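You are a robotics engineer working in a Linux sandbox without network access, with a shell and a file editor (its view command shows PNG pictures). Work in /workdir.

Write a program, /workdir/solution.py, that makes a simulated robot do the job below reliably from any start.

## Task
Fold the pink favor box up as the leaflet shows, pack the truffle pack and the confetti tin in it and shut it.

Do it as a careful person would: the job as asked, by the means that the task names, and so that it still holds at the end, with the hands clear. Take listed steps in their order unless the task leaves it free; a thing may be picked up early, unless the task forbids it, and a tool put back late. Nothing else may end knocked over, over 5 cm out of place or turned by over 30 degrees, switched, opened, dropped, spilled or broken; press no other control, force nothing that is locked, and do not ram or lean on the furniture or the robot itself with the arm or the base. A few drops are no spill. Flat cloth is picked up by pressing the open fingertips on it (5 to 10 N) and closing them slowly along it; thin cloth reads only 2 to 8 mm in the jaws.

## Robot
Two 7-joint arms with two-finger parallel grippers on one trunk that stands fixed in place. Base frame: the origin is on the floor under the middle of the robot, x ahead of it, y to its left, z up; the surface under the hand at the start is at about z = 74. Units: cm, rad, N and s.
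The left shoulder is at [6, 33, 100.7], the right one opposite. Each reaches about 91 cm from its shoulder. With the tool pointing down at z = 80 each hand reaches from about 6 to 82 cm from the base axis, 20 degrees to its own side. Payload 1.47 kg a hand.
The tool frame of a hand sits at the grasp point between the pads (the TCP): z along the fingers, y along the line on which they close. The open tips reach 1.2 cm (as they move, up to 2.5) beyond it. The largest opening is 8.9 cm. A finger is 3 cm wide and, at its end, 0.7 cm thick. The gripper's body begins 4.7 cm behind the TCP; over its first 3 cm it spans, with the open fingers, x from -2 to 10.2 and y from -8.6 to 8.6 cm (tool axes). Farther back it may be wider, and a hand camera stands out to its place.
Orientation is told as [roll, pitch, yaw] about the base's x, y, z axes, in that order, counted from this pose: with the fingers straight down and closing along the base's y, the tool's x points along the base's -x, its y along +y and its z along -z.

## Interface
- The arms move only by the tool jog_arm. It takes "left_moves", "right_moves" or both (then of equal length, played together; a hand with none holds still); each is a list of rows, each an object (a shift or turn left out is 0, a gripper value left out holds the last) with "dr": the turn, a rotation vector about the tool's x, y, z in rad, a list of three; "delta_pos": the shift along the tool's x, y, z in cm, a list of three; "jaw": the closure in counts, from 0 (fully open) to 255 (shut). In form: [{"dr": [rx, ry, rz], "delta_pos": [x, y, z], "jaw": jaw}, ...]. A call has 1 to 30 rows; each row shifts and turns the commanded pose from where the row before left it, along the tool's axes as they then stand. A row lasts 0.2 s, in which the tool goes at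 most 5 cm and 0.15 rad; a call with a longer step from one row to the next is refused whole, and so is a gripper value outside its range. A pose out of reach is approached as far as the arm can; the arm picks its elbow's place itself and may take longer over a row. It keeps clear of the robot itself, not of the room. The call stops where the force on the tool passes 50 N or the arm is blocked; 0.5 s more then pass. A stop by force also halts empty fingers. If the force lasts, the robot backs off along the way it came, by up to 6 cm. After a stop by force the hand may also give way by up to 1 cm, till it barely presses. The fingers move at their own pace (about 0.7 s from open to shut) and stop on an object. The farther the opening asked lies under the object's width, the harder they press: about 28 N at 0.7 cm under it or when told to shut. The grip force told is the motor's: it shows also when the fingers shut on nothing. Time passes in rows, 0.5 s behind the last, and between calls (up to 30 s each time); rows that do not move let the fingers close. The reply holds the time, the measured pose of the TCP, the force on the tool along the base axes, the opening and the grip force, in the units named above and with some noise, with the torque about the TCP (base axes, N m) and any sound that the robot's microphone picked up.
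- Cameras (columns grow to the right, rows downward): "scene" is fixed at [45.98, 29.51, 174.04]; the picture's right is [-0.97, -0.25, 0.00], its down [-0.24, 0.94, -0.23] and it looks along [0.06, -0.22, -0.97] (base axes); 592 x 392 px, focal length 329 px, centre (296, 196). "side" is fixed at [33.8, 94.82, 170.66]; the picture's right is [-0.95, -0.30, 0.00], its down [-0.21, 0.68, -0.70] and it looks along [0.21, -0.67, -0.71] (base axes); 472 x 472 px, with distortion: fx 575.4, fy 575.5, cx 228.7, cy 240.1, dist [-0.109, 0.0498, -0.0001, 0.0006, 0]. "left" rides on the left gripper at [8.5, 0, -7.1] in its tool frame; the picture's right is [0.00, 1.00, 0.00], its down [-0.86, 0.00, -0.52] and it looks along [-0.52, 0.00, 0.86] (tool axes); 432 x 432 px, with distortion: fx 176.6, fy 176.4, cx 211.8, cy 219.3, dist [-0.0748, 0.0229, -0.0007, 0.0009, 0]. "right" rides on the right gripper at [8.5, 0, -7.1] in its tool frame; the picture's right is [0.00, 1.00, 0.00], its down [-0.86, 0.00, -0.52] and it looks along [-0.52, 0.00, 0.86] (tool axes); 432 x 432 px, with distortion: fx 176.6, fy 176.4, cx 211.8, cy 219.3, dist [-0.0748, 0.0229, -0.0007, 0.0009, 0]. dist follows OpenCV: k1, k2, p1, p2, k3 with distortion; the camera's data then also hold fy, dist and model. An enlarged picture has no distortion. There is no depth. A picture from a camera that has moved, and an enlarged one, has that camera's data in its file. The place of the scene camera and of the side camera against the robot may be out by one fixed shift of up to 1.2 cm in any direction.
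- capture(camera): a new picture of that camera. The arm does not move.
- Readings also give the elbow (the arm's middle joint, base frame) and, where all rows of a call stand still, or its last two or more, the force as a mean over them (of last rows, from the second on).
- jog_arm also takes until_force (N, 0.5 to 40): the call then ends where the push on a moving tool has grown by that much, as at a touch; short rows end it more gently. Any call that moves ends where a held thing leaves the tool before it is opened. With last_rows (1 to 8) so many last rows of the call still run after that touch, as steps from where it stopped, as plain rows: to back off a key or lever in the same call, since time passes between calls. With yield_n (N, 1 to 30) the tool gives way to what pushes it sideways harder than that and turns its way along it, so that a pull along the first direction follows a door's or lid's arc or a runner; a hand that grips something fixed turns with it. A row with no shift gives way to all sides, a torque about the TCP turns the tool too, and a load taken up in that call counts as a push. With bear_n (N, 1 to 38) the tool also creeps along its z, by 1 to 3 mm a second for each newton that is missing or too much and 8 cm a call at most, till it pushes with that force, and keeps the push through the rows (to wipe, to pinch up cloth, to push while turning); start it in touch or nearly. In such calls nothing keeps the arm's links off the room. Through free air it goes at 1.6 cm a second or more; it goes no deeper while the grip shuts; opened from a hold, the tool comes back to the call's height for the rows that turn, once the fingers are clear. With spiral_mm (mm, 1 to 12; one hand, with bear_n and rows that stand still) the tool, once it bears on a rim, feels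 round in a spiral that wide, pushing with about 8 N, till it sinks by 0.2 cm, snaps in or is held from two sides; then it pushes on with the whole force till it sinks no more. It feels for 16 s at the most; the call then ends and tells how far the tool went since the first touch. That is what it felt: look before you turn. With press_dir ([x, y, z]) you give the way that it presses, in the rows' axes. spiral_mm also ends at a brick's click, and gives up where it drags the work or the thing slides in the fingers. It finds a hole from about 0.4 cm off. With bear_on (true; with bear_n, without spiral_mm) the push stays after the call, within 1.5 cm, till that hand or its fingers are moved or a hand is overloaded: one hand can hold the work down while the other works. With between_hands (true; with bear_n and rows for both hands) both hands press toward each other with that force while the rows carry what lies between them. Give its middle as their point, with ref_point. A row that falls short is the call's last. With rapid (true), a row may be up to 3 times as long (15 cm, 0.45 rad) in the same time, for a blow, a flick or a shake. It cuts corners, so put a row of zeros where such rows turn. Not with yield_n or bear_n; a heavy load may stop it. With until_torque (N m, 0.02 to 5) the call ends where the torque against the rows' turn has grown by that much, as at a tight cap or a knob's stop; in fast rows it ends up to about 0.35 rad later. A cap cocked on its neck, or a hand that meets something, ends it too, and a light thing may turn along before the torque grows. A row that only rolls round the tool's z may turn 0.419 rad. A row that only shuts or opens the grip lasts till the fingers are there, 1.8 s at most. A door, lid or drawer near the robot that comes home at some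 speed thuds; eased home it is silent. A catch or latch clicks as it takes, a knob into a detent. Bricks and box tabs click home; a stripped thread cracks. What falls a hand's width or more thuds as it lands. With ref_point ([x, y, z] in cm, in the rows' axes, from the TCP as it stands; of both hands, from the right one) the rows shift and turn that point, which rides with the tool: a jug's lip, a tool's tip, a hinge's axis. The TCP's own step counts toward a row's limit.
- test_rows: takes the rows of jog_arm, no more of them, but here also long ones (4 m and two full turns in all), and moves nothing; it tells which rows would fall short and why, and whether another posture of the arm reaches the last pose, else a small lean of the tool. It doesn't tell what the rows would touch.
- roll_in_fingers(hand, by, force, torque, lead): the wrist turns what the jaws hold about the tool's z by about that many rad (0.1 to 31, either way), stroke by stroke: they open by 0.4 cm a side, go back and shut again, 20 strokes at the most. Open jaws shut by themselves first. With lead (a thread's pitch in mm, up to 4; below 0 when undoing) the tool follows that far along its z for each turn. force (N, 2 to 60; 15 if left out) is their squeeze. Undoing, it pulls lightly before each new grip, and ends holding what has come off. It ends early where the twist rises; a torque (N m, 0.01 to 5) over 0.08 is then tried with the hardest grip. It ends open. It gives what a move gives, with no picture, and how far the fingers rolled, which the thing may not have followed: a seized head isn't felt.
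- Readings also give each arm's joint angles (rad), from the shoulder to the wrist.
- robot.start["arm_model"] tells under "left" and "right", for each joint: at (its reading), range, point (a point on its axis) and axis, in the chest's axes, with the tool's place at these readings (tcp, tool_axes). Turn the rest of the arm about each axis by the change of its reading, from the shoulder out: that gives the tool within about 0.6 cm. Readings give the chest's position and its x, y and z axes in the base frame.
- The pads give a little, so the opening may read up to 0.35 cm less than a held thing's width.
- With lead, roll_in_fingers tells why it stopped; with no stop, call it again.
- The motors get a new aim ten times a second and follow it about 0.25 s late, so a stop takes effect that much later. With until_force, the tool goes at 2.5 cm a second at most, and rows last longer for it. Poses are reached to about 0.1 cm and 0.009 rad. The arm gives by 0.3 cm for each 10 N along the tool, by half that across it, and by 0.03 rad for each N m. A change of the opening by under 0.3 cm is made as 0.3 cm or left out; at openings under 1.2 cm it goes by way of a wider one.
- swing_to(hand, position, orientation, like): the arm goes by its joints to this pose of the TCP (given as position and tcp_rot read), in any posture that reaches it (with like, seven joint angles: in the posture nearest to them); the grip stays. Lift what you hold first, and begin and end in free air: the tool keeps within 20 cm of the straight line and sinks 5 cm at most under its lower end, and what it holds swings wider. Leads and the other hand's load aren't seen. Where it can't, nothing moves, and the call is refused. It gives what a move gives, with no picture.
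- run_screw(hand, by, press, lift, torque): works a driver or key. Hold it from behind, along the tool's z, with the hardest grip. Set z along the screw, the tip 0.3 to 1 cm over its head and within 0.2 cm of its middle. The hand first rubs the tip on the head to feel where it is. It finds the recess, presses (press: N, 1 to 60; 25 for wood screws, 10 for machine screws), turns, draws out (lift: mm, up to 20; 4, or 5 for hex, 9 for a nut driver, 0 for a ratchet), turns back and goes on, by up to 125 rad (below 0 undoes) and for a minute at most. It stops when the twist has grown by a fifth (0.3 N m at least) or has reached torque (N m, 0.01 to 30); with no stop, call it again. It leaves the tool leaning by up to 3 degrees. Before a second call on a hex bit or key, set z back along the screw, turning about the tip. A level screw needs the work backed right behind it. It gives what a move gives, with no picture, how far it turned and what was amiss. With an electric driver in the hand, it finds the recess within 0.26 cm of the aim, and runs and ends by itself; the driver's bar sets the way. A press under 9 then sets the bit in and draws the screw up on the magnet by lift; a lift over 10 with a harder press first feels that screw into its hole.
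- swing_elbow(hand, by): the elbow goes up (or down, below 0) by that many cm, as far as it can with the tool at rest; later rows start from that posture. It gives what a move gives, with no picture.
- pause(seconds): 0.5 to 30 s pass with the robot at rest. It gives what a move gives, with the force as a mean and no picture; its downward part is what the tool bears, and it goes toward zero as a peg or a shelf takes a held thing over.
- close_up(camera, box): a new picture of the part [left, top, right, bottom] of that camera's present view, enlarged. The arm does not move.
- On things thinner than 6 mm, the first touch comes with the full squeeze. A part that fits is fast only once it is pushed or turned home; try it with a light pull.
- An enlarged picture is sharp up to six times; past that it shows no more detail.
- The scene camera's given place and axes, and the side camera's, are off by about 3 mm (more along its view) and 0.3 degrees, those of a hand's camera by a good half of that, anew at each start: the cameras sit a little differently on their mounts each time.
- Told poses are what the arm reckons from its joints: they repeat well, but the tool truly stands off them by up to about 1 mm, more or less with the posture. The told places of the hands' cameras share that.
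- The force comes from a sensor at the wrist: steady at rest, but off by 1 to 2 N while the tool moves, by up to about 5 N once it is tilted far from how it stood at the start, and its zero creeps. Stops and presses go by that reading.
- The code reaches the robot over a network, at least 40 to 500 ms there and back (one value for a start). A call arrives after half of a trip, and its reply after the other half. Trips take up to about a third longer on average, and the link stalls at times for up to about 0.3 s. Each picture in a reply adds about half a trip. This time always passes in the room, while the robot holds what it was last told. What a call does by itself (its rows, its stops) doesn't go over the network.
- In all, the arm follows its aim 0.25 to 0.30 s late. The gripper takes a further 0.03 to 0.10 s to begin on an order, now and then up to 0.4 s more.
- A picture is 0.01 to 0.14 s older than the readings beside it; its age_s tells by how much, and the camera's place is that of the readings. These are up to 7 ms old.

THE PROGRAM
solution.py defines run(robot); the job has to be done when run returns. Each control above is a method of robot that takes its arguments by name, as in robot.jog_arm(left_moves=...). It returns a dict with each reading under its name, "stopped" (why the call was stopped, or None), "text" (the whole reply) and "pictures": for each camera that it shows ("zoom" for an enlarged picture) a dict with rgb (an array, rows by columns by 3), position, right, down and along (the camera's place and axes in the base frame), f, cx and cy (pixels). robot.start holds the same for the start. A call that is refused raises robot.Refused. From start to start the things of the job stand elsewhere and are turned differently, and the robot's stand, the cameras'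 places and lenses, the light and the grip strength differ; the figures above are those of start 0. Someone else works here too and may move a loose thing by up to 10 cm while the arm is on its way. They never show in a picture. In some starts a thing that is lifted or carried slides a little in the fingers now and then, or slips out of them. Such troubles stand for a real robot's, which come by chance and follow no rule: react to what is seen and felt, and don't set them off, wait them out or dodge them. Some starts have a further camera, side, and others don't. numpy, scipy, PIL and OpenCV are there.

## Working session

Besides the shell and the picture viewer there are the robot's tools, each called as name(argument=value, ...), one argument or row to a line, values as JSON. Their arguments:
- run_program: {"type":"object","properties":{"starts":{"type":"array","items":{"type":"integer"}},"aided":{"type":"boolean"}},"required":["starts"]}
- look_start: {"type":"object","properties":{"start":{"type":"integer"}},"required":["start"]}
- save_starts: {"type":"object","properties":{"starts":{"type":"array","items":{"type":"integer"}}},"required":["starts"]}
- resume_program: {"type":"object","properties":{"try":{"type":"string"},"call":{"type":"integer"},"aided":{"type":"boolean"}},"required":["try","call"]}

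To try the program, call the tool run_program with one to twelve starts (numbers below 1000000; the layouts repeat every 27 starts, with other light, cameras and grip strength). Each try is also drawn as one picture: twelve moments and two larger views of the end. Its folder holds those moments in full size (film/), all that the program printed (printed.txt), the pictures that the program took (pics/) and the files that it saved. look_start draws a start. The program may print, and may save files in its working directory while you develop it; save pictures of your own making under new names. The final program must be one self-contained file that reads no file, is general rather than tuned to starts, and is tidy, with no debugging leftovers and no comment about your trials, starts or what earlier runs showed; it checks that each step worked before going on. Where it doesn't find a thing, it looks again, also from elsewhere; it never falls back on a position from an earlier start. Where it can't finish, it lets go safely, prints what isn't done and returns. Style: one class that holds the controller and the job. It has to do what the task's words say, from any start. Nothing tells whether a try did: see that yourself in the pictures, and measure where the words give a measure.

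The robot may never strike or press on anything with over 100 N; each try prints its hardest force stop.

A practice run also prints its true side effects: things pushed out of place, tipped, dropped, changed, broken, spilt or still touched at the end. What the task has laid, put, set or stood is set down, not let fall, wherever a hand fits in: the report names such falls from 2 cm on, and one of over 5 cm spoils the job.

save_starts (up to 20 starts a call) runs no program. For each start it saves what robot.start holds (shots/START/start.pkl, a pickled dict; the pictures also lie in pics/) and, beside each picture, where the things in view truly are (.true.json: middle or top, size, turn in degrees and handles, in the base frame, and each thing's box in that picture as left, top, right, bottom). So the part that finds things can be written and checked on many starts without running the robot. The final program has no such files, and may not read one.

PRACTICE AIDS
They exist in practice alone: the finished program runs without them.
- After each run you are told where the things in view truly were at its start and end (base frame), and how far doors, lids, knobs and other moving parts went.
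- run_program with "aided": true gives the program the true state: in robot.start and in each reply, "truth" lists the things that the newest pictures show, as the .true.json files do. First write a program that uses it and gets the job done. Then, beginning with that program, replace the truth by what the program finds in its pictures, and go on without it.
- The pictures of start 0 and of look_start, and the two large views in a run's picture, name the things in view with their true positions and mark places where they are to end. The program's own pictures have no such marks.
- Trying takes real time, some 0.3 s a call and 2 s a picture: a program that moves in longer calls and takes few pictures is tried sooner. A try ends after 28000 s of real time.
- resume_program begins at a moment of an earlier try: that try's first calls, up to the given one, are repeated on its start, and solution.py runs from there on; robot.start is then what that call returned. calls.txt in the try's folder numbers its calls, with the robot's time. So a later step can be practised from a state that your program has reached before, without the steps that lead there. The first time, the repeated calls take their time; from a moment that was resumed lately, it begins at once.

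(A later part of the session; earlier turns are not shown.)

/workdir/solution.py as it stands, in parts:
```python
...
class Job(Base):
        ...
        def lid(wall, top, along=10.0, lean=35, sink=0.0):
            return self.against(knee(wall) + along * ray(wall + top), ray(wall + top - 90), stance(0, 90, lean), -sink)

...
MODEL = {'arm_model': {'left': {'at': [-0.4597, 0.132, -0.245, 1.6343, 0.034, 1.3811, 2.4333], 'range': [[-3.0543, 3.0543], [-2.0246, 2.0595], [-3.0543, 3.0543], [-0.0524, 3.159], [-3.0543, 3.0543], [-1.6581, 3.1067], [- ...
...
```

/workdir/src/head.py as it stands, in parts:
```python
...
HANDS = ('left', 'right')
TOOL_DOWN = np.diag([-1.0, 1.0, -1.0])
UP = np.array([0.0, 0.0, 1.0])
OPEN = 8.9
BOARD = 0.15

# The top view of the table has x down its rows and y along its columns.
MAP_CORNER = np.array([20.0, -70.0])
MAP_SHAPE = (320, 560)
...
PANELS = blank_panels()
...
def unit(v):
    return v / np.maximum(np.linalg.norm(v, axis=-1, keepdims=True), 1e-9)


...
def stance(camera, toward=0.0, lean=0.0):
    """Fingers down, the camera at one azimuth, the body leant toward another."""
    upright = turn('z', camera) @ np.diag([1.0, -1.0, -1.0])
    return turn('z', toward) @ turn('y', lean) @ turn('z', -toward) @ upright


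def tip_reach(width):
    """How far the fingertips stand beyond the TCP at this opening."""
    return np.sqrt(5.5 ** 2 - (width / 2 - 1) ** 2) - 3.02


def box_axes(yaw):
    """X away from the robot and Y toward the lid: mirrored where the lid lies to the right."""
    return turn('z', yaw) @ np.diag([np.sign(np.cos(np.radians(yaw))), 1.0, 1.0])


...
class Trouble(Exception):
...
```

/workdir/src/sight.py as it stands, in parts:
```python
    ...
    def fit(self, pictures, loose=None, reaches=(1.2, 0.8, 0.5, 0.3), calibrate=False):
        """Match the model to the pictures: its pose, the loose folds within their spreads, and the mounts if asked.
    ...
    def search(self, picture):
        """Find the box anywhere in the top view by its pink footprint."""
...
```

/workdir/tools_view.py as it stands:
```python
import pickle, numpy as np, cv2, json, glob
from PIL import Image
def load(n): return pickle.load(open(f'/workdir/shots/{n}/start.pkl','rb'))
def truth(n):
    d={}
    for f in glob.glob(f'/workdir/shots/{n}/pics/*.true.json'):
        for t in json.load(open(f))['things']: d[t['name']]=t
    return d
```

View /workdir/tmp/a.png

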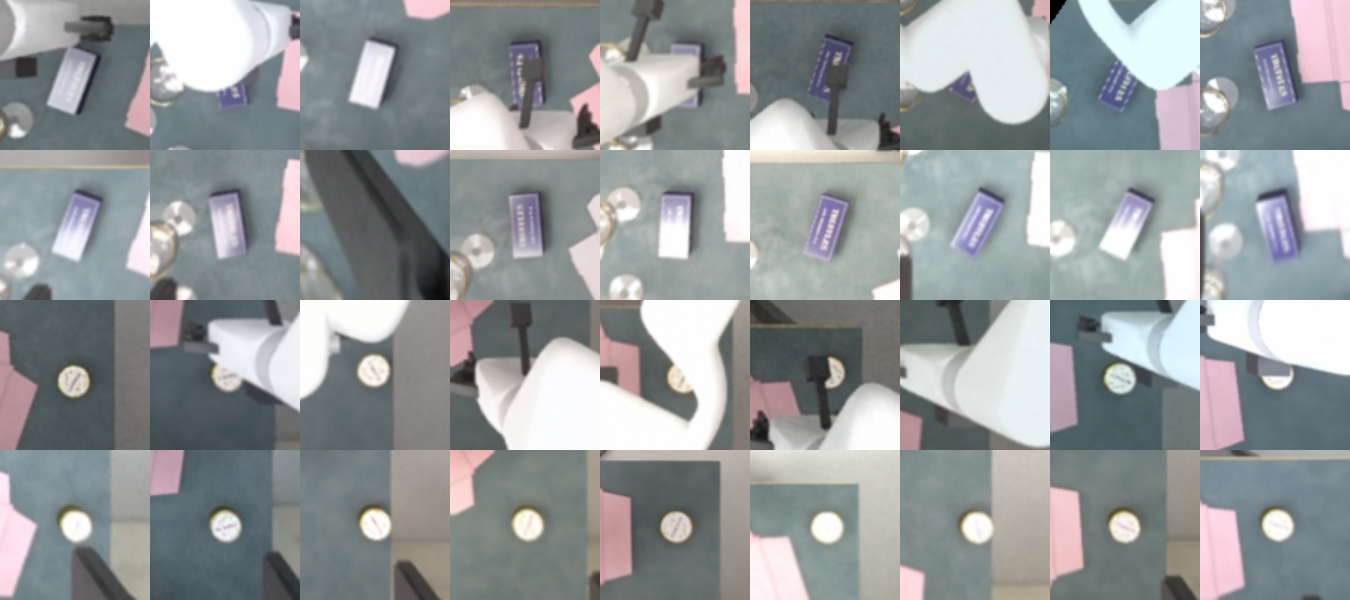

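```bash
cd /workdir && cat > src/arm.py <<'E'


class BoxPacker:
    """Controller and job. Points are in box axes; the fore hand works at the front wall, the aft hand at the lid."""

    def __init__(self, robot):
        self.robot = robot
        self.reading = robot.start
        self.arms = {hand: {key: np.array(value, float) for key, value in robot.start['arm_model'][hand].items()}
                     for hand in HANDS}
        self.chest = np.array(robot.start['chest position'], float)
        self.aim = {hand: self.pose(hand) for hand in HANDS}
        self.width = {hand: self.opening(hand) for hand in HANDS}
        self.touch = {}
        self.clicks = 0
        self.table = 74.0
        self.folds = dict.fromkeys(PANELS, 0.0)
        self.mounts = {camera: np.zeros(6) for camera in (*HANDS, 'scene')}
        self.items = {}
        self.ground = np.zeros(MAP_SHAPE, bool)
        self.airspace = np.zeros(MAP_SHAPE, bool)
        self.set_frame((0.0, 0.0, 0.0))

    # Readings and frames

    def note(self, reply):
        if 'left_position' in reply:
            self.reading = reply
        self.clicks += sum(line.count('click') for line in re.findall('heard:.*', reply['text']))
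        return reply

    def pose(self, hand):
        rotation = Rot.from_euler('xyz', self.reading[hand + '_tcp_rot']).as_matrix() @ TOOL_DOWN
        return np.array(self.reading[hand + '_position'], float), rotation

    def opening(self, hand):
        return self.reading[hand + '_gripper_width']

    def force(self, hand):
        return np.array(self.reading[hand + '_contact_force']) @ self.axes

    def set_frame(self, pose):
        self.box = np.array(pose, float)
        self.origin = np.array([pose[0], pose[1], self.table])
        self.axes = box_axes(pose[2])
        self.mirror = np.sign(np.linalg.det(self.axes))
        self.aft, self.fore = HANDS[::int(self.mirror)]

    def world(self, points):
        return self.origin + np.asarray(points, float) @ self.axes.T

    def local(self, points):
        return (points - self.origin) @ self.axes

    def place(self, point, attitude, width=0.0, finger=None):
        """Waypoint with the fingertips' middle, or the pad tip of the finger on the side `finger`, at a box point."""
        offset = np.array([0.0, 0.0, tip_reach(width)])
        if finger is not None:
            offset[1] = np.sign(attitude[:, 1] @ finger) * width / 2
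        rotation = self.axes @ attitude @ np.diag([1.0, self.mirror, 1.0])
        return self.world(np.asarray(point, float) - attitude @ offset), rotation, width

    def against(self, point, normal, attitude, gap=0.0):
        """Waypoint with the shut fingers touching a board at this point of its mid-plane, from the normal's side."""
        n = normal @ attitude
        corners = np.array([[1.6, 0.62, 0.0], [0.8, 1.3, -0.8]]) * [*-np.clip(5 * n[:2], -1, 1), 1]
        return self.place(point + (BOARD + gap) * normal - attitude @ corners[np.argmin(corners @ n)], attitude)

    def shifted(self, hand, by=(0, 0, 0), width=None):
        position, rotation = self.aim[hand]
        return position + self.axes @ np.asarray(by, float), rotation, self.width[hand] if width is None else width

    def aimed_tip(self, hand, finger=None):
        """Box point at which the fingertips' middle, or one pad tip, is aimed."""
        (position, rotation), width = self.aim[hand], self.width[hand]
        side = 0.0 if finger is None else np.sign(rotation[:, 1] @ self.axes @ finger)
        return self.local(position + rotation @ (0.0, side * width / 2, tip_reach(width)))

    # Moving

    def move(self, paths, step=4.0, twist=0.14, carrying=False, **options):
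        """Run each hand through its waypoints, together; tells whether a touch ended the move."""
        paths = {hand: path if isinstance(path, list) else [path] for hand, path in paths.items()}
        poses = {hand: [self.shifted(hand)] for hand in paths}
        for i in range(max(map(len, paths.values()))):
            legs = {}
            for hand, path in paths.items():
                (p0, r0, w0), (p1, r1, w1) = poses[hand][-1], path[min(i, len(path) - 1)]
                legs[hand] = p1 - p0, Rot.from_matrix(r0.T @ r1).as_rotvec(), w1 - w0
            count = np.ceil(max(max(np.linalg.norm(dp) / step, np.linalg.norm(dr) / twist, abs(dw) / step / 2, 0.5)
                                for dp, dr, dw in legs.values()) - 1e-6)
            for hand, (dp, dr, dw) in legs.items():
                p, r, w = poses[hand][-1]
                poses[hand] += [(p + t * dp, r @ Rot.from_rotvec(t * dr).as_matrix(), w + t * dw)
                                for t in np.arange(1, count + 1) / count]
        done, total = 0, len(next(iter(poses.values()))) - 1
        while done < total:
            last = min(done + 30, total)
            rows = {hand + '_moves': self.rows(hand, poses[hand][done + 1:last + 1]) for hand in poses}
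            reply = self.note(self.robot.jog_arm(**rows, **options))
            stop = reply['stopped'] or ''
            row = re.search(r'row (\d+)', stop)
            done = done + int(row.group(1)) if row else last
            for hand in poses:
                position, rotation, self.width[hand] = poses[hand][done]
                self.aim[hand] = position, rotation
            meant = {hand: self.shifted(hand) for hand in HANDS}
            if stop:
                self.resync({hand: path[done][0] - path[done - 1][0] for hand, path in poses.items()
                             if 'on the row' in stop})
            if 'out of reach' in reply['text']:
                self.resync({})
                raise Trouble('a place is out of reach')
            if 'as much as was asked' in stop:
                return True
            if 'left the tool' in stop and not carrying:
                self.move(meant, step, twist)
            elif stop:
                raise Trouble('the arm was ' + stop)
        return False

    def rows(self, hand, poses):
        rows, (p0, r0, w0) = [], self.shifted(hand)
        for p, r, w in poses:
            rows.append({'delta_pos': (r0.T @ (p - p0)).tolist(), 'dr': Rot.from_matrix(r0.T @ r).as_rotvec().tolist()})
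            if abs(w - w0) > 1e-6:
                rows[-1]['jaw'] = int(np.clip(round(255 * (1 - w / OPEN)), 0, 255))
            p0, r0, w0 = p, r, w
        return rows

    def resync(self, lines):
        """After a stop the robot aims where it stands, or at the nearest point of the row that it was in."""
        for hand in HANDS:
            line, (position, rotation) = unit(lines.get(hand, np.zeros(3))), self.aim[hand]
            along = position + line * (line @ (self.pose(hand)[0] - position))
            self.aim[hand] = (along, rotation) if np.linalg.norm(line) > 0.5 else self.pose(hand)

    def wait(self, seconds):
        self.note(self.robot.pause(seconds=seconds))

    def steer(self, wishes, directions=np.eye(3), tolerance=1.2, give=0.04):
        """Nudge the hands till the forces on them along these box directions are as wished."""
        for _ in range(8):
            errors = {hand: np.asarray(wish) - directions @ self.force(hand) for hand, wish in wishes.items()}
            if max(np.abs(error).max() for error in errors.values()) < tolerance:
                return
            self.move({hand: self.shifted(hand, -give * error @ directions) for hand, error in errors.items()}, step=0.4)

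    def linkage(self, hand, angles):
        """The tool's pose at these joint angles, with a point and the axis of each joint."""
        arm = self.arms[hand]
        rotation, shift, points, axes = np.eye(3), self.chest, [], []
        for point, axis, angle in zip(arm['point'], unit(arm['axis']), angles - arm['at']):
            points.append(rotation @ point + shift)
            axes.append(rotation @ axis)
            rotation = rotation @ Rot.from_rotvec(axis * angle).as_matrix()
            shift = points[-1] - rotation @ point
        tool = Rot.from_matrix(arm['tool_axes'].T).as_matrix()
        return rotation @ arm['tcp'] + shift, rotation @ tool, np.array(points), np.array(axes)

    def posture(self, hand, position, rotation):
        """Joint angles for a pose, with the elbow up."""
        easy = angles = np.array([0.3, 0.3, 0.0, 1.8, 0.0, 1.1, 0.0])
        for i in range(40):
            tcp, tool, points, axes = self.linkage(hand, angles)
            error = np.r_[(position - tcp) / 30, Rot.from_matrix(rotation @ tool.T).as_rotvec()]
            jacobian = np.vstack([np.cross(axes, tcp - points).T / 30, axes.T])
            inverse = jacobian.T @ np.linalg.inv(jacobian @ jacobian.T + 1e-4 * np.eye(6))
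            ease = (easy - angles) * (0.2, 0.2, 0.6, 0.2, 0.2, 0.2, 0.0) * (i < 35)
            change = inverse @ error + ease - inverse @ jacobian @ ease
            angles = np.clip(angles + change / max(1.0, np.abs(change).max() / 0.3), *self.arms[hand]['range'].T)
        return angles

    def rise(self, hand, height=TRAVEL):
        lack = height - self.aimed_tip(hand)[2]
        if lack > 1.0:
            self.move({hand: self.shifted(hand, lack * UP)})

    def travel(self, hand, waypoint):
        """Go up clear of everything, then by the joints to a waypoint, or to travel height above it."""
        self.rise(hand)
        position, rotation, width = waypoint
        position = position + UP * max(self.table + TRAVEL - position[2] - rotation[2, 2] * tip_reach(width), 0.0)
        self.note(self.robot.swing_to(hand=hand, position=position.tolist(),
                                      orientation=Rot.from_matrix(rotation @ TOOL_DOWN.T).as_euler('xyz').tolist(),
                                      like=self.posture(hand, position, rotation).tolist()))
        self.aim[hand] = position, rotation
        if self.reading['stopped']:
            self.resync({})
            raise Trouble('the arm was ' + self.reading['stopped'])
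        if abs(width - self.width[hand]) > 0.1:
            self.move({hand: self.shifted(hand, width=width)})

    def stand_by(self, hand):
        """Take a hand back to its own side, out of the other's way and the cameras' view."""
        side = 1 if hand == 'left' else -1
        position = np.array([27.0, side * 40.0, self.table + 28])
        if np.linalg.norm(position - self.aim[hand][0]) > 1:
            self.travel(hand, (position, stance(-side * 60), self.width[hand]))
E
python3 - <<'E'
import re
s=open('/workdir/src/head.py').read()
s=s.replace("BOARD = 0.15\n","BOARD = 0.15\nTRAVEL = 15.0\n")
open('/workdir/src/head.py','w').write(s)
E
cat > src/dev.py <<'E'


np.set_printoptions(suppress=True, precision=2, linewidth=160)


class Dev(BoxPacker):
    def __init__(self, robot):
        self.truth, self.shown, self.count = {}, {}, 0
        if 'arm_model' not in robot.start:
            robot.start.update(MODEL)
        super().__init__(robot)
        self.note(robot.start)

    def note(self, reply):
        for line in re.findall('heard:.*', reply.get('text', '')):
            print('      SOUND', line[:100])
        if reply.get('stopped') and 'as much as' not in reply['stopped']:
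            print('      STOP', reply['stopped'][:150])
        if 'out of reach' in reply.get('text', ''):
            print('      REACH', reply['text'][:300])
        for thing in reply.get('truth') or []:
            self.truth[thing['name']] = thing
        return super().note(reply)

    def picture(self, camera, *a):
        p = super().picture(camera, *a)
        self.count += 1
        import pickle
        pickle.dump(dict(camera=camera, truth=self.truth, box=self.box, folds=self.folds, mounts=self.mounts, t=self.reading['time_s']), open('m%03d.pkl' % self.count, 'wb'))
        return p

    def true_pose(self):
        b = self.truth['pink favor box']
        return np.array([*b['centre'][:2], b['yaw']])

    def state(self):
        if 'pink favor box' not in self.truth:
            return ''
        short = lambda n: ''.join(w[0] for w in n[15:].split()) + ('d' if n.endswith(' lid') else '')
        new = {k: v['now'] for k, v in sorted(self.truth.items()) if 'now' in v and abs(v['now'] - self.shown.get(k, 0)) > 0.9}
        self.shown.update(new)
        d = self.box - self.true_pose(); d[2] = (d[2] + 180) % 360 - 180
        return ' '.join(f'{short(k)}={v:.0f}' for k, v in new.items()) + f" err {d} tilt {self.truth['pink favor box']['tilt']}"

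    def show(self, label, cam=None):
        if cam:
            self.picture(cam)
        print(f"{self.reading['time_s']:.0f}s {label}: {self.state()}")

    def feel(self, label, hand):
        p, r = self.pose(hand)
        print(f"   {label} {hand} tip {self.local(p + r[:, 2] * tip_reach(self.opening(hand)))} F {self.force(hand)} w {self.opening(hand)}")

E
grep '^MODEL' dev.py >> src/dev.py
cat > mk2.sh <<'E'
#!/bin/bash
# mk2.sh            -> final program;  mk2.sh e  -> development build with src/e.py
cd /workdir/src
if [ $# -eq 0 ]; then cat head.py arm.py sight.py room.py job.py tail.py > ../solution.py; else cat head.py arm.py sight.py room.py job.py dev.py $1.py > ../solution.py; fi
cd ..; python3 -c "import runpy; runpy.run_path('solution.py'); print('built')"
E
chmod +x mk2.sh; touch src/room.py src/job.py
cat >> src/sight.py <<'E'

    def look(self, hand, point, height, camera=0.0, lean=10.0):
        """A picture by the hand's camera from straight above a box point."""
        attitude = stance(camera, camera + 180, lean)
        tips = np.array([*point[:2], height]) - attitude @ (8.5, 0.0, -7.1 - tip_reach(0.0))
        self.travel(hand, self.place(tips, attitude))
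        self.wait(0.5)
        return self.picture(hand)
E
cat > src/e.py <<'E'


def run(robot):
    j = Dev(robot)
    for h in HANDS: j.stand_by(h)
    p = j.picture('scene'); print(j.search(p), j.fit([p], reaches=(2, 1.2, 0.8, 0.5))[0], j.state())
    P = [p]
    for h in HANDS:
        s = 1 if h == j.aft else -1
        for cam in (-80, 0, 80):
            P.append(j.look(h, (0, 5 + 3 * s * (cam != 0), 0), 30, cam))
        name = 'confetti tin' if h == 'left' else 'truffle pack'
        j.look(h, j.local(np.array(j.truth[name]['centre'])), 25)
        j.stand_by(h)
    print(j.fit(P[1:], calibrate=True)[0], j.state(), j.mounts['left'], j.mounts['right'], j.reading['time_s'])
E
python3 -c "
from tools_view import *
s=load(0); print(s['arm_model'].keys(), s['arm_model']['left'].keys(), s.keys())"; ./mk2.sh e
```

```text
dict_keys(['left', 'right']) dict_keys(['at', 'range', 'point', 'axis', 'slides', 'tcp', 'tool_axes']) dict_keys(['stopped', 'text', 'time_s', 'left_position', 'left_tcp_rot', 'left_contact_force', 'left_ft_torque', 'left_gripper_width', 'left_grip_force', 'left_joint angles', 'left_elbow', 'right_position', 'right_tcp_rot', 'right_contact_force', 'right_ft_torque', 'right_gripper_width', 'right_grip_force', 'right_joint angles', 'right_elbow', 'chest position', 'chest axes', 'pictures', 'arm_model'])
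built
```

run_program(
  starts=[12,15,18,21,6,4],
  aided=true,
)

```text
start 12: the program ran to its end; ended at 53 s after 31 calls; force stops 0; side effects: none; picture: runs/050_start12/film.png
truly, at the start (base frame, cm): pink favor box middle [46.9, -0.3, 74.1], turned 1.0 degrees; truffle pack middle [52.1, -27.0, 74.9], turned -3.0 degrees; pink favor box inside top [46.9, -0.2, 74.3], turned 1.0 degrees; confetti tin middle [44.4, 36.7, 74.9], turned 153.0 degrees; pink favor box lid flap middle [46.2, 26.7, 74.1], turned to -0.0 degrees (shut 90.0, open 0.0); pink favor box lid middle [46.4, 18.2, 74.1], turned to -0.0 degrees (shut 90.0, open 0.0); pink favor box right lid wing middle [56.7, 18.7, 74.1], turned to 0.0 degrees (shut 90.0, open 0.0); pink favor box left lid wing middle [36.1, 18.2, 74.1], turned to 0.0 degrees (shut 90.0, open 0.0); pink favor box wall top middle [47.2, -13.1, 74.1], turned to -0.0 degrees (shut 90.0, open 0.0); pink favor box inner wall middle [47.3, -16.2, 74.1], turned to -0.0 degrees (shut 90.0, open 0.0); pink favor box front wall middle [47.1, -9.9, 74.1], turned to -0.0 degrees (shut 90.0, open 0.0); pink favor box back wall middle [46.6, 9.2, 74.1], turned to -0.0 degrees (shut 90.0, open 0.0); pink favor box left front ear middle [35.6, -9.9, 74.1], turned to -0.0 degrees (shut 90.0, open 0.0); pink favor box right back ear middle [58.1, 9.2, 74.1], turned to 0.0 degrees (shut 90.0, open 0.0); pink favor box right front ear middle [58.6, -9.3, 74.1], turned to -0.0 degrees (shut 90.0, open 0.0); pink favor box left back ear middle [35.1, 8.6, 74.1], turned to 0.0 degrees (shut 90.0, open 0.0)
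truly, at the end (base frame, cm): pink favor box middle [46.9, -0.3, 74.1], turned 1.0 degrees; truffle pack middle [52.1, -27.0, 74.9], turned -3.0 degrees; pink favor box inside top [46.9, -0.2, 74.3], turned 1.0 degrees; confetti tin middle [44.4, 36.7, 74.9], turned 153.0 degrees; coupe glass middle [41.0, -53.3, 78.4], turned -90.0 degrees; coupe glass middle [46.5, -46.5, 78.4], turned -90.0 degrees; coupe glass middle [49.0, -36.7, 78.4], turned -90.0 degrees; pink favor box lid flap middle [46.2, 26.7, 74.1], turned to -0.0 degrees (shut 90.0, open 0.0); pink favor box left lid wing middle [36.1, 18.2, 74.1], turned to 0.0 degrees (shut 90.0, open 0.0); coupe glass middle [56.9, -43.1, 78.4], turned -90.0 degrees; pink favor box lid middle [46.4, 18.2, 74.1], turned to -0.0 degrees (shut 90.0, open 0.0); pink favor box inner wall middle [47.3, -16.2, 74.1], turned to -0.0 degrees (shut 90.0, open 0.0); pink favor box left front ear middle [35.6, -9.9, 74.1], turned to -0.0 degrees (shut 90.0, open 0.0); pink favor box left back ear middle [35.1, 8.6, 74.1], turned to 0.0 degrees (shut 90.0, open 0.0); pink favor box wall top middle [47.2, -13.1, 74.1], turned to -0.0 degrees (shut 90.0, open 0.0); coupe glass middle [64.3, -36.2, 78.4], turned -90.0 degrees
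truly, parts that move: pink favor box lid flap turns from 90 (shut) to 0 (open) degrees: -0 at the start, -0 to -0 on the way, -0 at the end; pink favor box lid turns from 90 (shut) to 0 (open) degrees: -0 at the start, -0 to -0 on the way, -0 at the end; pink favor box right lid wing turns from 90 (shut) to 0 (open) degrees: 0 at the start, 0 to 0 on the way, 0 at the end; pink favor box left lid wing turns from 90 (shut) to 0 (open) degrees: 0 at the start, 0 to 0 on the way, 0 at the end; pink favor box wall top turns from 90 (shut) to 0 (open) degrees: -0 at the start, -0 to -0 on the way, -0 at the end; pink favor box inner wall turns from 90 (shut) to 0 (open) degrees: -0 at the start, -0 to -0 on the way, -0 at the end; pink favor box front wall turns from 90 (shut) to 0 (open) degrees: -0 at the start, -0 to -0 on the way, -0 at the end; pink favor box back wall turns from 90 (shut) to 0 (open) degrees: -0 at the start, -0 to -0 on the way, -0 at the end
0.9038235727292202 0.8834688346883469  err [-0.1   1.2   0.18] tilt 0
0.6882383153569595  err [ 0.06 -0.11 -0.05] tilt 0 [ 0.07 -0.1   0.44  0.02 -0.12  0.28] [-0.07  0.   -0.12  0.12  0.02  0.36] 52.5

start 15: the program ran to its end; ended at 48 s after 31 calls; force stops 0; side effects: none; picture: runs/050_start15/film.png
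truly, at the start (base frame, cm): pink favor box middle [57.3, 6.5, 74.1], turned 18.0 degrees; truffle pack middle [44.0, -21.5, 74.9], turned -18.0 degrees; pink favor box inside top [57.3, 6.6, 74.3], turned 18.0 degrees; confetti tin middle [40.2, 38.9, 74.9], turned -163.0 degrees; pink favor box left front ear middle [49.2, -5.9, 74.1], turned to -0.0 degrees (shut 90.0, open 0.0); coupe glass middle [49.0, -36.7, 78.4], turned -90.0 degrees; pink favor box left side middle [46.3, 3.0, 74.1], turned to -0.0 degrees (shut 90.0, open 0.0); pink favor box inner wall middle [62.1, -8.6, 74.1], turned to -0.0 degrees (shut 90.0, open 0.0); pink favor box wall top middle [61.2, -5.7, 74.1], turned to -0.0 degrees (shut 90.0, open 0.0); pink favor box left lid wing middle [41.8, 21.3, 74.1], turned to 0.0 degrees (shut 90.0, open 0.0); pink favor box front wall middle [60.2, -2.6, 74.1], turned to -0.0 degrees (shut 90.0, open 0.0); pink favor box lid flap middle [49.1, 32.2, 74.1], turned to -0.0 degrees (shut 90.0, open 0.0); pink favor box lid middle [51.7, 24.1, 74.1], turned to -0.0 degrees (shut 90.0, open 0.0); pink favor box left back ear middle [43.5, 11.8, 74.1], turned to 0.0 degrees (shut 90.0, open 0.0); coupe glass middle [64.3, -36.2, 78.4], turned -90.0 degrees; pink favor box back wall middle [54.4, 15.5, 74.1], turned to -0.0 degrees (shut 90.0, open 0.0)
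truly, at the end (base frame, cm): pink favor box middle [57.3, 6.5, 74.1], turned 18.0 degrees; truffle pack middle [44.0, -21.5, 74.9], turned -18.0 degrees; pink favor box inside top [57.3, 6.6, 74.3], turned 18.0 degrees; confetti tin middle [40.2, 38.9, 74.9], turned -163.0 degrees; coupe glass middle [41.0, -53.3, 78.4], turned -90.0 degrees; coupe glass middle [46.5, -46.5, 78.4], turned -90.0 degrees; coupe glass middle [49.0, -36.7, 78.4], turned -90.0 degrees; pink favor box lid flap middle [49.1, 32.2, 74.1], turned to -0.0 degrees (shut 90.0, open 0.0); pink favor box left lid wing middle [41.8, 21.3, 74.1], turned to 0.0 degrees (shut 90.0, open 0.0); coupe glass middle [56.9, -43.1, 78.4], turned -90.0 degrees; pink favor box lid middle [51.7, 24.1, 74.1], turned to -0.0 degrees (shut 90.0, open 0.0); pink favor box left back ear middle [43.5, 11.8, 74.1], turned to 0.0 degrees (shut 90.0, open 0.0); coupe glass middle [64.3, -36.2, 78.4], turned -90.0 degrees
truly, parts that move: pink favor box left front ear turns from 90 (shut) to 0 (open) degrees: -0 at the start, -0 to -0 on the way, -0 at the end; pink favor box left side turns from 90 (shut) to 0 (open) degrees: -0 at the start, -0 to -0 on the way, -0 at the end; pink favor box inner wall turns from 90 (shut) to 0 (open) degrees: -0 at the start, -0 to -0 on the way, -0 at the end; pink favor box wall top turns from 90 (shut) to 0 (open) degrees: -0 at the start, -0 to -0 on the way, -0 at the end; pink favor box left lid wing turns from 90 (shut) to 0 (open) degrees: 0 at the start, 0 to 0 on the way, 0 at the end; pink favor box front wall turns from 90 (shut) to 0 (open) degrees: -0 at the start, -0 to -0 on the way, -0 at the end; pink favor box lid flap turns from 90 (shut) to 0 (open) degrees: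 -0 at the start, -0 to -0 on the way, -0 at the end; pink favor box lid turns from 90 (shut) to 0 (open) degrees: -0 at the start, -0 to -0 on the way, -0 at the end
0.964167895791267 0.9619565217391305  err [-0.79  0.37 -0.57] tilt 0
0.6461853558627753  err [-0.03  0.02 -0.39] tilt 0 [-0.04 -0.13  0.25  0.24  0.04  0.18] [-0.04 -0.09 -0.18  0.35  0.14  0.15] 47.7

start 18: the program crashed; ended at 25 s after 18 calls; force stops 0; side effects: none; picture: runs/050_start18/film.png
truly, at the start (base frame, cm): pink favor box middle [61.1, 3.3, 74.1], turned -5.0 degrees; truffle pack middle [63.4, -24.6, 74.9], turned -28.0 degrees; pink favor box inside top [61.1, 3.4, 74.3], turned -5.0 degrees; confetti tin middle [48.7, 41.6, 74.9], turned -166.0 degrees; coupe glass middle [49.0, -36.7, 78.4], turned -90.0 degrees; pink favor box inner wall middle [59.8, -12.5, 74.1], turned to -0.0 degrees (shut 90.0, open 0.0); pink favor box wall top middle [60.0, -9.4, 74.1], turned to -0.0 degrees (shut 90.0, open 0.0); pink favor box left front ear middle [48.9, -5.0, 74.1], turned to -0.0 degrees (shut 90.0, open 0.0); coupe glass middle [64.3, -36.2, 78.4], turned -90.0 degrees; pink favor box front wall middle [60.3, -6.2, 74.1], turned to -0.0 degrees (shut 90.0, open 0.0); coupe glass middle [56.9, -43.1, 78.4], turned -90.0 degrees; coupe glass middle [46.5, -46.5, 78.4], turned -90.0 degrees; pink favor box left side middle [49.6, 4.2, 74.1], turned to -0.0 degrees (shut 90.0, open 0.0); pink favor box right front ear middle [71.8, -6.9, 74.1], turned to -0.0 degrees (shut 90.0, open 0.0); pink favor box left back ear middle [50.4, 13.5, 74.1], turned to 0.0 degrees (shut 90.0, open 0.0); pink favor box left lid wing middle [52.4, 22.9, 74.1], turned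 to 0.0 degrees (shut 90.0, open 0.0)
truly, at the end (base frame, cm): pink favor box middle [61.1, 3.3, 74.1], turned -5.0 degrees; truffle pack middle [63.4, -24.6, 74.9], turned -28.0 degrees; pink favor box inside top [61.1, 3.4, 74.3], turned -5.0 degrees; confetti tin middle [48.7, 41.6, 74.9], turned -166.0 degrees; coupe glass middle [41.0, -53.3, 78.4], turned -90.0 degrees; coupe glass middle [46.5, -46.5, 78.4], turned -90.0 degrees; coupe glass middle [49.0, -36.7, 78.4], turned -90.0 degrees; coupe glass middle [56.9, -43.1, 78.4], turned -90.0 degrees; pink favor box left lid wing middle [52.4, 22.9, 74.1], turned to 0.0 degrees (shut 90.0, open 0.0); coupe glass middle [64.3, -36.2, 78.4], turned -90.0 degrees
truly, parts that move: pink favor box inner wall turns from 90 (shut) to 0 (open) degrees: -0 at the start, -0 to -0 on the way, -0 at the end; pink favor box wall top turns from 90 (shut) to 0 (open) degrees: -0 at the start, -0 to -0 on the way, -0 at the end; pink favor box left front ear turns from 90 (shut) to 0 (open) degrees: -0 at the start, -0 to -0 on the way, -0 at the end; pink favor box front wall turns from 90 (shut) to 0 (open) degrees: -0 at the start, -0 to -0 on the way, -0 at the end; pink favor box left side turns from 90 (shut) to 0 (open) degrees: -0 at the start, -0 to -0 on the way, -0 at the end; pink favor box right front ear turns from 90 (shut) to 0 (open) degrees: -0 at the start, -0 to -0 on the way, -0 at the end; pink favor box left back ear turns from 90 (shut) to 0 (open) degrees: 0 at the start, 0 to 0 on the way, 0 at the end; pink favor box left lid wing turns from 90 (shut) to 0 (open) degrees: 0 at the start, 0 to 0 on the way, 0 at the end
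0.9460033996623637 0.964769647696477  err [-1.11 -0.25  0.16] tilt 0
Traceback (most recent call last):
  File "solution.py", line 542, in run
    P.append(j.look(h, (0, 5 + 3 * s * (cam != 0), 0), 30, cam))
             ~~~~~~^^^^^^^^^^^^^^^^^^^^^^^^^^^^^^^^^^^^^^^^^^^^
  File "solution.py", line 475, in look
    self.travel(hand, self.place(tips, attitude))
    ~~~~~~~~~~~^^^^^^^^^^^^^^^^^^^^^^^^^^^^^^^^^^
  File "solution.py", line 304, in travel
    self.note(self.robot.swing_to(hand=hand, position=position.tolist(),
              ~~~~~~~~~~~~~~~~~~~^^^^^^^^^^^^^^^^^^^^^^^^^^^^^^^^^^^^^^^
Refused: it found no way there; nothing moved

start 21: the program crashed; ended at 16 s after 11 calls; force stops 0; side effects: none; picture: runs/050_start21/film.png
truly, at the start (base frame, cm): pink favor box middle [59.7, -9.5, 74.1], turned 4.0 degrees; truffle pack middle [51.0, -34.3, 74.9], turned -26.0 degrees; pink favor box inside top [59.6, -9.4, 74.3], turned 4.0 degrees; confetti tin middle [56.1, 27.1, 74.9], turned 65.0 degrees; pink favor box left lid wing middle [48.0, 8.5, 74.1], turned to 0.0 degrees (shut 90.0, open 0.0); pink favor box lid flap middle [57.6, 17.4, 74.1], turned to -0.0 degrees (shut 90.0, open 0.0); pink favor box lid middle [58.3, 8.9, 74.1], turned to -0.0 degrees (shut 90.0, open 0.0); pink favor box left front ear middle [48.9, -19.6, 74.1], turned to -0.0 degrees (shut 90.0, open 0.0); pink favor box left back ear middle [47.5, -1.2, 74.1], turned to 0.0 degrees (shut 90.0, open 0.0); pink favor box left side middle [48.2, -10.4, 74.1], turned to -0.0 degrees (shut 90.0, open 0.0); pink favor box back wall middle [58.9, 0.0, 74.1], turned to -0.0 degrees (shut 90.0, open 0.0); pink favor box front wall middle [60.4, -19.0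, 74.1], turned to -0.0 degrees (shut 90.0, open 0.0); pink favor box wall top middle [60.6, -22.2, 74.1], turned to -0.0 degrees (shut 90.0, open 0.0); pink favor box inner wall middle [60.8, -25.3, 74.1], turned to -0.0 degrees (shut 90.0, open 0.0); pink favor box right lid wing middle [68.5, 10.0, 74.1], turned to 0.0 degrees (shut 90.0, open 0.0); coupe glass middle [54.1, -46.7, 78.4], turned -90.0 degrees
truly, at the end (base frame, cm): pink favor box middle [59.7, -9.5, 74.1], turned 4.0 degrees; truffle pack middle [51.0, -34.3, 74.9], turned -26.0 degrees; pink favor box inside top [59.6, -9.4, 74.3], turned 4.0 degrees; confetti tin middle [56.1, 27.1, 74.9], turned 65.0 degrees; pink favor box left side middle [48.2, -10.4, 74.1], turned to -0.0 degrees (shut 90.0, open 0.0); pink favor box left back ear middle [47.5, -1.2, 74.1], turned to 0.0 degrees (shut 90.0, open 0.0); pink favor box back wall middle [58.9, 0.0, 74.1], turned to -0.0 degrees (shut 90.0, open 0.0); pink favor box left front ear middle [48.9, -19.6, 74.1], turned to -0.0 degrees (shut 90.0, open 0.0); pink favor box left lid wing middle [48.0, 8.5, 74.1], turned to 0.0 degrees (shut 90.0, open 0.0); pink favor box front wall middle [60.4, -19.0, 74.1], turned to -0.0 degrees (shut 90.0, open 0.0); pink favor box lid middle [58.3, 8.9, 74.1], turned to -0.0 degrees (shut 90.0, open 0.0); pink favor box wall top middle [60.6, -22.2, 74.1], turned to -0.0 degrees (shut 90.0, open 0.0); pink favor box right side middle [71.1, -8.7, 74.1], turned to -0.0 degrees (shut 90.0, open 0.0); pink favor box right back ear middle [70.4, 0.6, 74.1], turned to 0.0 degrees (shut 90.0, open 0.0); pink favor box inner wall middle [60.8, -25.3, 74.1], turned to -0.0 degrees (shut 90.0, open 0.0); pink favor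 box right lid wing middle [68.5, 10.0, 74.1], turned to 0.0 degrees (shut 90.0, open 0.0)
truly, parts that move: pink favor box left lid wing turns from 90 (shut) to 0 (open) degrees: 0 at the start, 0 to 0 on the way, 0 at the end; pink favor box lid flap turns from 90 (shut) to 0 (open) degrees: -0 at the start, -0 to -0 on the way, -0 at the end; pink favor box lid turns from 90 (shut) to 0 (open) degrees: -0 at the start, -0 to -0 on the way, -0 at the end; pink favor box left front ear turns from 90 (shut) to 0 (open) degrees: -0 at the start, -0 to -0 on the way, -0 at the end; pink favor box left back ear turns from 90 (shut) to 0 (open) degrees: 0 at the start, 0 to 0 on the way, 0 at the end; pink favor box left side turns from 90 (shut) to 0 (open) degrees: -0 at the start, -0 to -0 on the way, -0 at the end; pink favor box back wall turns from 90 (shut) to 0 (open) degrees: -0 at the start, -0 to -0 on the way, -0 at the end; pink favor box front wall turns from 90 (shut) to 0 (open) degrees: -0 at the start, -0 to -0 on the way, -0 at the end
0.5730507340103901 0.5271739130434783  err [ 0.32 -0.95  0.24] tilt 0
Traceback (most recent call last):
  File "solution.py", line 542, in run
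    P.append(j.look(h, (0, 5 + 3 * s * (cam != 0), 0), 30, cam))
             ~~~~~~^^^^^^^^^^^^^^^^^^^^^^^^^^^^^^^^^^^^^^^^^^^^
  File "solution.py", line 475, in look
    self.travel(hand, self.place(tips, attitude))
    ~~~~~~~~~~~^^^^^^^^^^^^^^^^^^^^^^^^^^^^^^^^^^
  File "solution.py", line 304, in travel
    self.note(self.robot.swing_to(hand=hand, position=position.tolist(),
              ~~~~~~~~~~~~~~~~~~~^^^^^^^^^^^^^^^^^^^^^^^^^^^^^^^^^^^^^^^
Refused: it found no way there; nothing moved

start 6: the program ran to its end; ended at 51 s after 31 calls; force stops 0; side effects: none; picture: runs/050_start6/film.png
truly, at the start (base frame, cm): pink favor box middle [57.6, -2.4, 74.1], turned 172.0 degrees; truffle pack middle [76.7, -31.5, 74.9], turned -16.0 degrees; pink favor box inside top [57.6, -2.6, 74.3], turned 172.0 degrees; confetti tin middle [57.3, 31.6, 74.9], turned 30.0 degrees; pink favor box right front ear middle [47.5, 8.3, 74.1], turned to -0.0 degrees (shut 90.0, open 0.0); pink favor box inner wall middle [59.8, 13.3, 74.1], turned to -0.0 degrees (shut 90.0, open 0.0); coupe glass middle [51.0, -63.3, 78.4], turned -90.0 degrees; pink favor box wall top middle [59.4, 10.1, 74.1], turned to -0.0 degrees (shut 90.0, open 0.0); pink favor box front wall middle [58.9, 7.0, 74.1], turned to -0.0 degrees (shut 90.0, open 0.0); pink favor box right side middle [46.2, -0.8, 74.1], turned to -0.0 degrees (shut 90.0, open 0.0); coupe glass middle [56.5, -56.5, 78.4], turned -90.0 degrees; pink favor box left front ear middle [70.3, 5.1, 74.1], turned to -0.0 degrees (shut 90.0, open 0.0); coupe glass middle [59.1, -46.6, 78.4], turned -90.0 degrees; pink favor box right back ear middle [44.9, -10.0, 74.1], turned to 0.0 degrees (shut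 90.0, open 0.0); pink favor box left side middle [69.0, -4.1, 74.1], turned to -0.0 degrees (shut 90.0, open 0.0); pink favor box back wall middle [56.2, -11.9, 74.1], turned to -0.0 degrees (shut 90.0, open 0.0)
truly, at the end (base frame, cm): pink favor box middle [57.6, -2.4, 74.1], turned 172.0 degrees; truffle pack middle [76.7, -31.5, 74.9], turned -16.0 degrees; pink favor box inside top [57.6, -2.6, 74.3], turned 172.0 degrees; confetti tin middle [57.3, 31.6, 74.9], turned 30.0 degrees; pink favor box right lid wing middle [44.7, -19.6, 74.1], turned to 0.0 degrees (shut 90.0, open 0.0); pink favor box lid flap middle [53.8, -29.2, 74.1], turned to -0.0 degrees (shut 90.0, open 0.0); coupe glass middle [59.1, -46.6, 78.4], turned -90.0 degrees; coupe glass middle [51.0, -63.3, 78.4], turned -90.0 degrees; coupe glass middle [56.5, -56.5, 78.4], turned -90.0 degrees; pink favor box lid middle [55.0, -20.8, 74.1], turned to -0.0 degrees (shut 90.0, open 0.0); pink favor box right back ear middle [44.9, -10.0, 74.1], turned to 0.0 degrees (shut 90.0, open 0.0)
truly, parts that move: pink favor box right front ear turns from 90 (shut) to 0 (open) degrees: -0 at the start, -0 to -0 on the way, -0 at the end; pink favor box inner wall turns from 90 (shut) to 0 (open) degrees: -0 at the start, -0 to -0 on the way, -0 at the end; pink favor box wall top turns from 90 (shut) to 0 (open) degrees: -0 at the start, -0 to -0 on the way, -0 at the end; pink favor box front wall turns from 90 (shut) to 0 (open) degrees: -0 at the start, -0 to -0 on the way, -0 at the end; pink favor box right side turns from 90 (shut) to 0 (open) degrees: -0 at the start, -0 to -0 on the way, -0 at the end; pink favor box left front ear turns from 90 (shut) to 0 (open) degrees: -0 at the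 start, -0 to -0 on the way, -0 at the end; pink favor box right back ear turns from 90 (shut) to 0 (open) degrees: 0 at the start, 0 to 0 on the way, 0 at the end; pink favor box left side turns from 90 (shut) to 0 (open) degrees: -0 at the start, -0 to -0 on the way, -0 at the end
0.9091762955089376 0.7802197802197802  err [-0.69 -0.45  0.1 ] tilt 0
0.9169675090252708  err [-0.05 -0.1   0.2 ] tilt 0 [ 0.09  0.06  0.25 -0.01  0.02 -0.29] [ 0.08 -0.09  0.32  0.05  0.16 -0.23] 51.2

start 4: the program ran to its end; ended at 49 s after 31 calls; force stops 0; side effects: none; picture: runs/050_start4/film.png
truly, at the start (base frame, cm): pink favor box middle [61.8, -3.2, 74.1], turned 34.0 degrees; truffle pack middle [60.6, -29.9, 74.9], turned 143.0 degrees; pink favor box inside top [61.7, -3.1, 74.3], turned 34.0 degrees; confetti tin middle [76.3, 23.5, 74.9], turned -12.0 degrees; pink favor box left front ear middle [57.6, -17.4, 74.1], turned to -0.0 degrees (shut 90.0, open 0.0); pink favor box left side middle [52.3, -9.7, 74.1], turned to 0.0 degrees (shut 90.0, open 0.0); coupe glass middle [64.1, -41.6, 78.4], turned -90.0 degrees; pink favor box left back ear middle [47.1, -2.1, 74.1], turned to 0.0 degrees (shut 90.0, open 0.0); pink favor box front wall middle [67.2, -11.1, 74.1], turned to -0.0 degrees (shut 90.0, open 0.0); pink favor box wall top middle [69.0, -13.7, 74.1], turned to -0.0 degrees (shut 90.0, open 0.0); pink favor box inner wall middle [70.8, -16.3, 74.1], turned to -0.0 degrees (shut 90.0, open 0.0); coupe glass middle [61.5, -51.5, 78.4], turned -90.0 degrees; pink favor box back wall middle [56.4, 4.6, 74.1], turned to -0.0 degrees (shut 90.0, open 0.0); coupe glass middle [71.9, -48.1, 78.4], turned -90.0 degrees; pink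 favor box left lid wing middle [42.7, 6.5, 74.1], turned to 0.0 degrees (shut 90.0, open 0.0); coupe glass middle [56.0, -58.3, 78.4], turned -90.0 degrees
truly, at the end (base frame, cm): pink favor box middle [61.8, -3.2, 74.1], turned 34.0 degrees; truffle pack middle [60.6, -29.9, 74.9], turned 143.0 degrees; pink favor box inside top [61.7, -3.1, 74.3], turned 34.0 degrees; confetti tin middle [76.3, 23.5, 74.9], turned -12.0 degrees; pink favor box lid flap middle [46.5, 19.1, 74.1], turned to 0.0 degrees (shut 90.0, open 0.0); coupe glass middle [56.0, -58.3, 78.4], turned -90.0 degrees; coupe glass middle [61.5, -51.5, 78.4], turned -90.0 degrees; coupe glass middle [64.1, -41.6, 78.4], turned -90.0 degrees
truly, parts that move: pink favor box left front ear turns from 90 (shut) to 0 (open) degrees: -0 at the start, -0 to -0 on the way, -0 at the end; pink favor box left side turns from 90 (shut) to 0 (open) degrees: 0 at the start, 0 to 0 on the way, 0 at the end; pink favor box left back ear turns from 90 (shut) to 0 (open) degrees: 0 at the start, 0 to 0 on the way, 0 at the end; pink favor box front wall turns from 90 (shut) to 0 (open) degrees: -0 at the start, -0 to -0 on the way, -0 at the end; pink favor box wall top turns from 90 (shut) to 0 (open) degrees: -0 at the start, -0 to -0 on the way, -0 at the end; pink favor box inner wall turns from 90 (shut) to 0 (open) degrees: -0 at the start, -0 to -0 on the way, -0 at the end; pink favor box back wall turns from 90 (shut) to 0 (open) degrees: -0 at the start, -0 to -0 on the way, -0 at the end; pink favor box left lid wing turns from 90 (shut) to 0 (open) degrees: 0 at the start, 0 to 0 on the way, 0 at the end
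0.8511320873218133 0.7046070460704607  err [-0.37  0.31  0.11] tilt 0
0.5964102564102564  err [ 0.06 -0.2   0.19] tilt 0 [-0.09  0.01  0.18  0.11  0.06  0.17] [-0.1  -0.05 -0.25  0.02 -0.04 -0.12] 48.8
```

```bash
cd /workdir && ls runs/050_start12 runs/050_start12/pics | head -50 && python3 - <<'E'
import glob,numpy as np,cv2
from PIL import Image
rows=[]
for n in (12,15,4,6):
    fs=[f for f in sorted(glob.glob(f'/workdir/runs/050_start{n}/pics/*.png')) if '/000_' not in f]
    rows.append(np.hstack([cv2.resize(np.array(Image.open(fs[i]).convert('RGB')),(290 if i else 400,270),interpolation=cv2.INTER_AREA) for i in (0,2,4,6,8)]))
Image.fromarray(np.vstack(rows)).save('/workdir/tmp/a.png')
E
```

```text
runs/050_start12:
calls.txt
film
film.png
m001.pkl
m002.pkl
m003.pkl
m004.pkl
m005.pkl
m006.pkl
m007.pkl
m008.pkl
m009.pkl
pics
printed.txt
solution.py

runs/050_start12/pics:
000_left.json
000_left.png
000_right.json
000_right.png
000_scene.json
000_scene.png
000_side.json
000_side.png
004_scene.json
004_scene.png
009_left.json
009_left.png
013_left.json
013_left.png
016_left.json
016_left.png
020_left.json
020_left.png
026_right.json
026_right.png
030_right.json
030_right.png
034_right.json
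034_right.png
037_right.json
037_right.png
```

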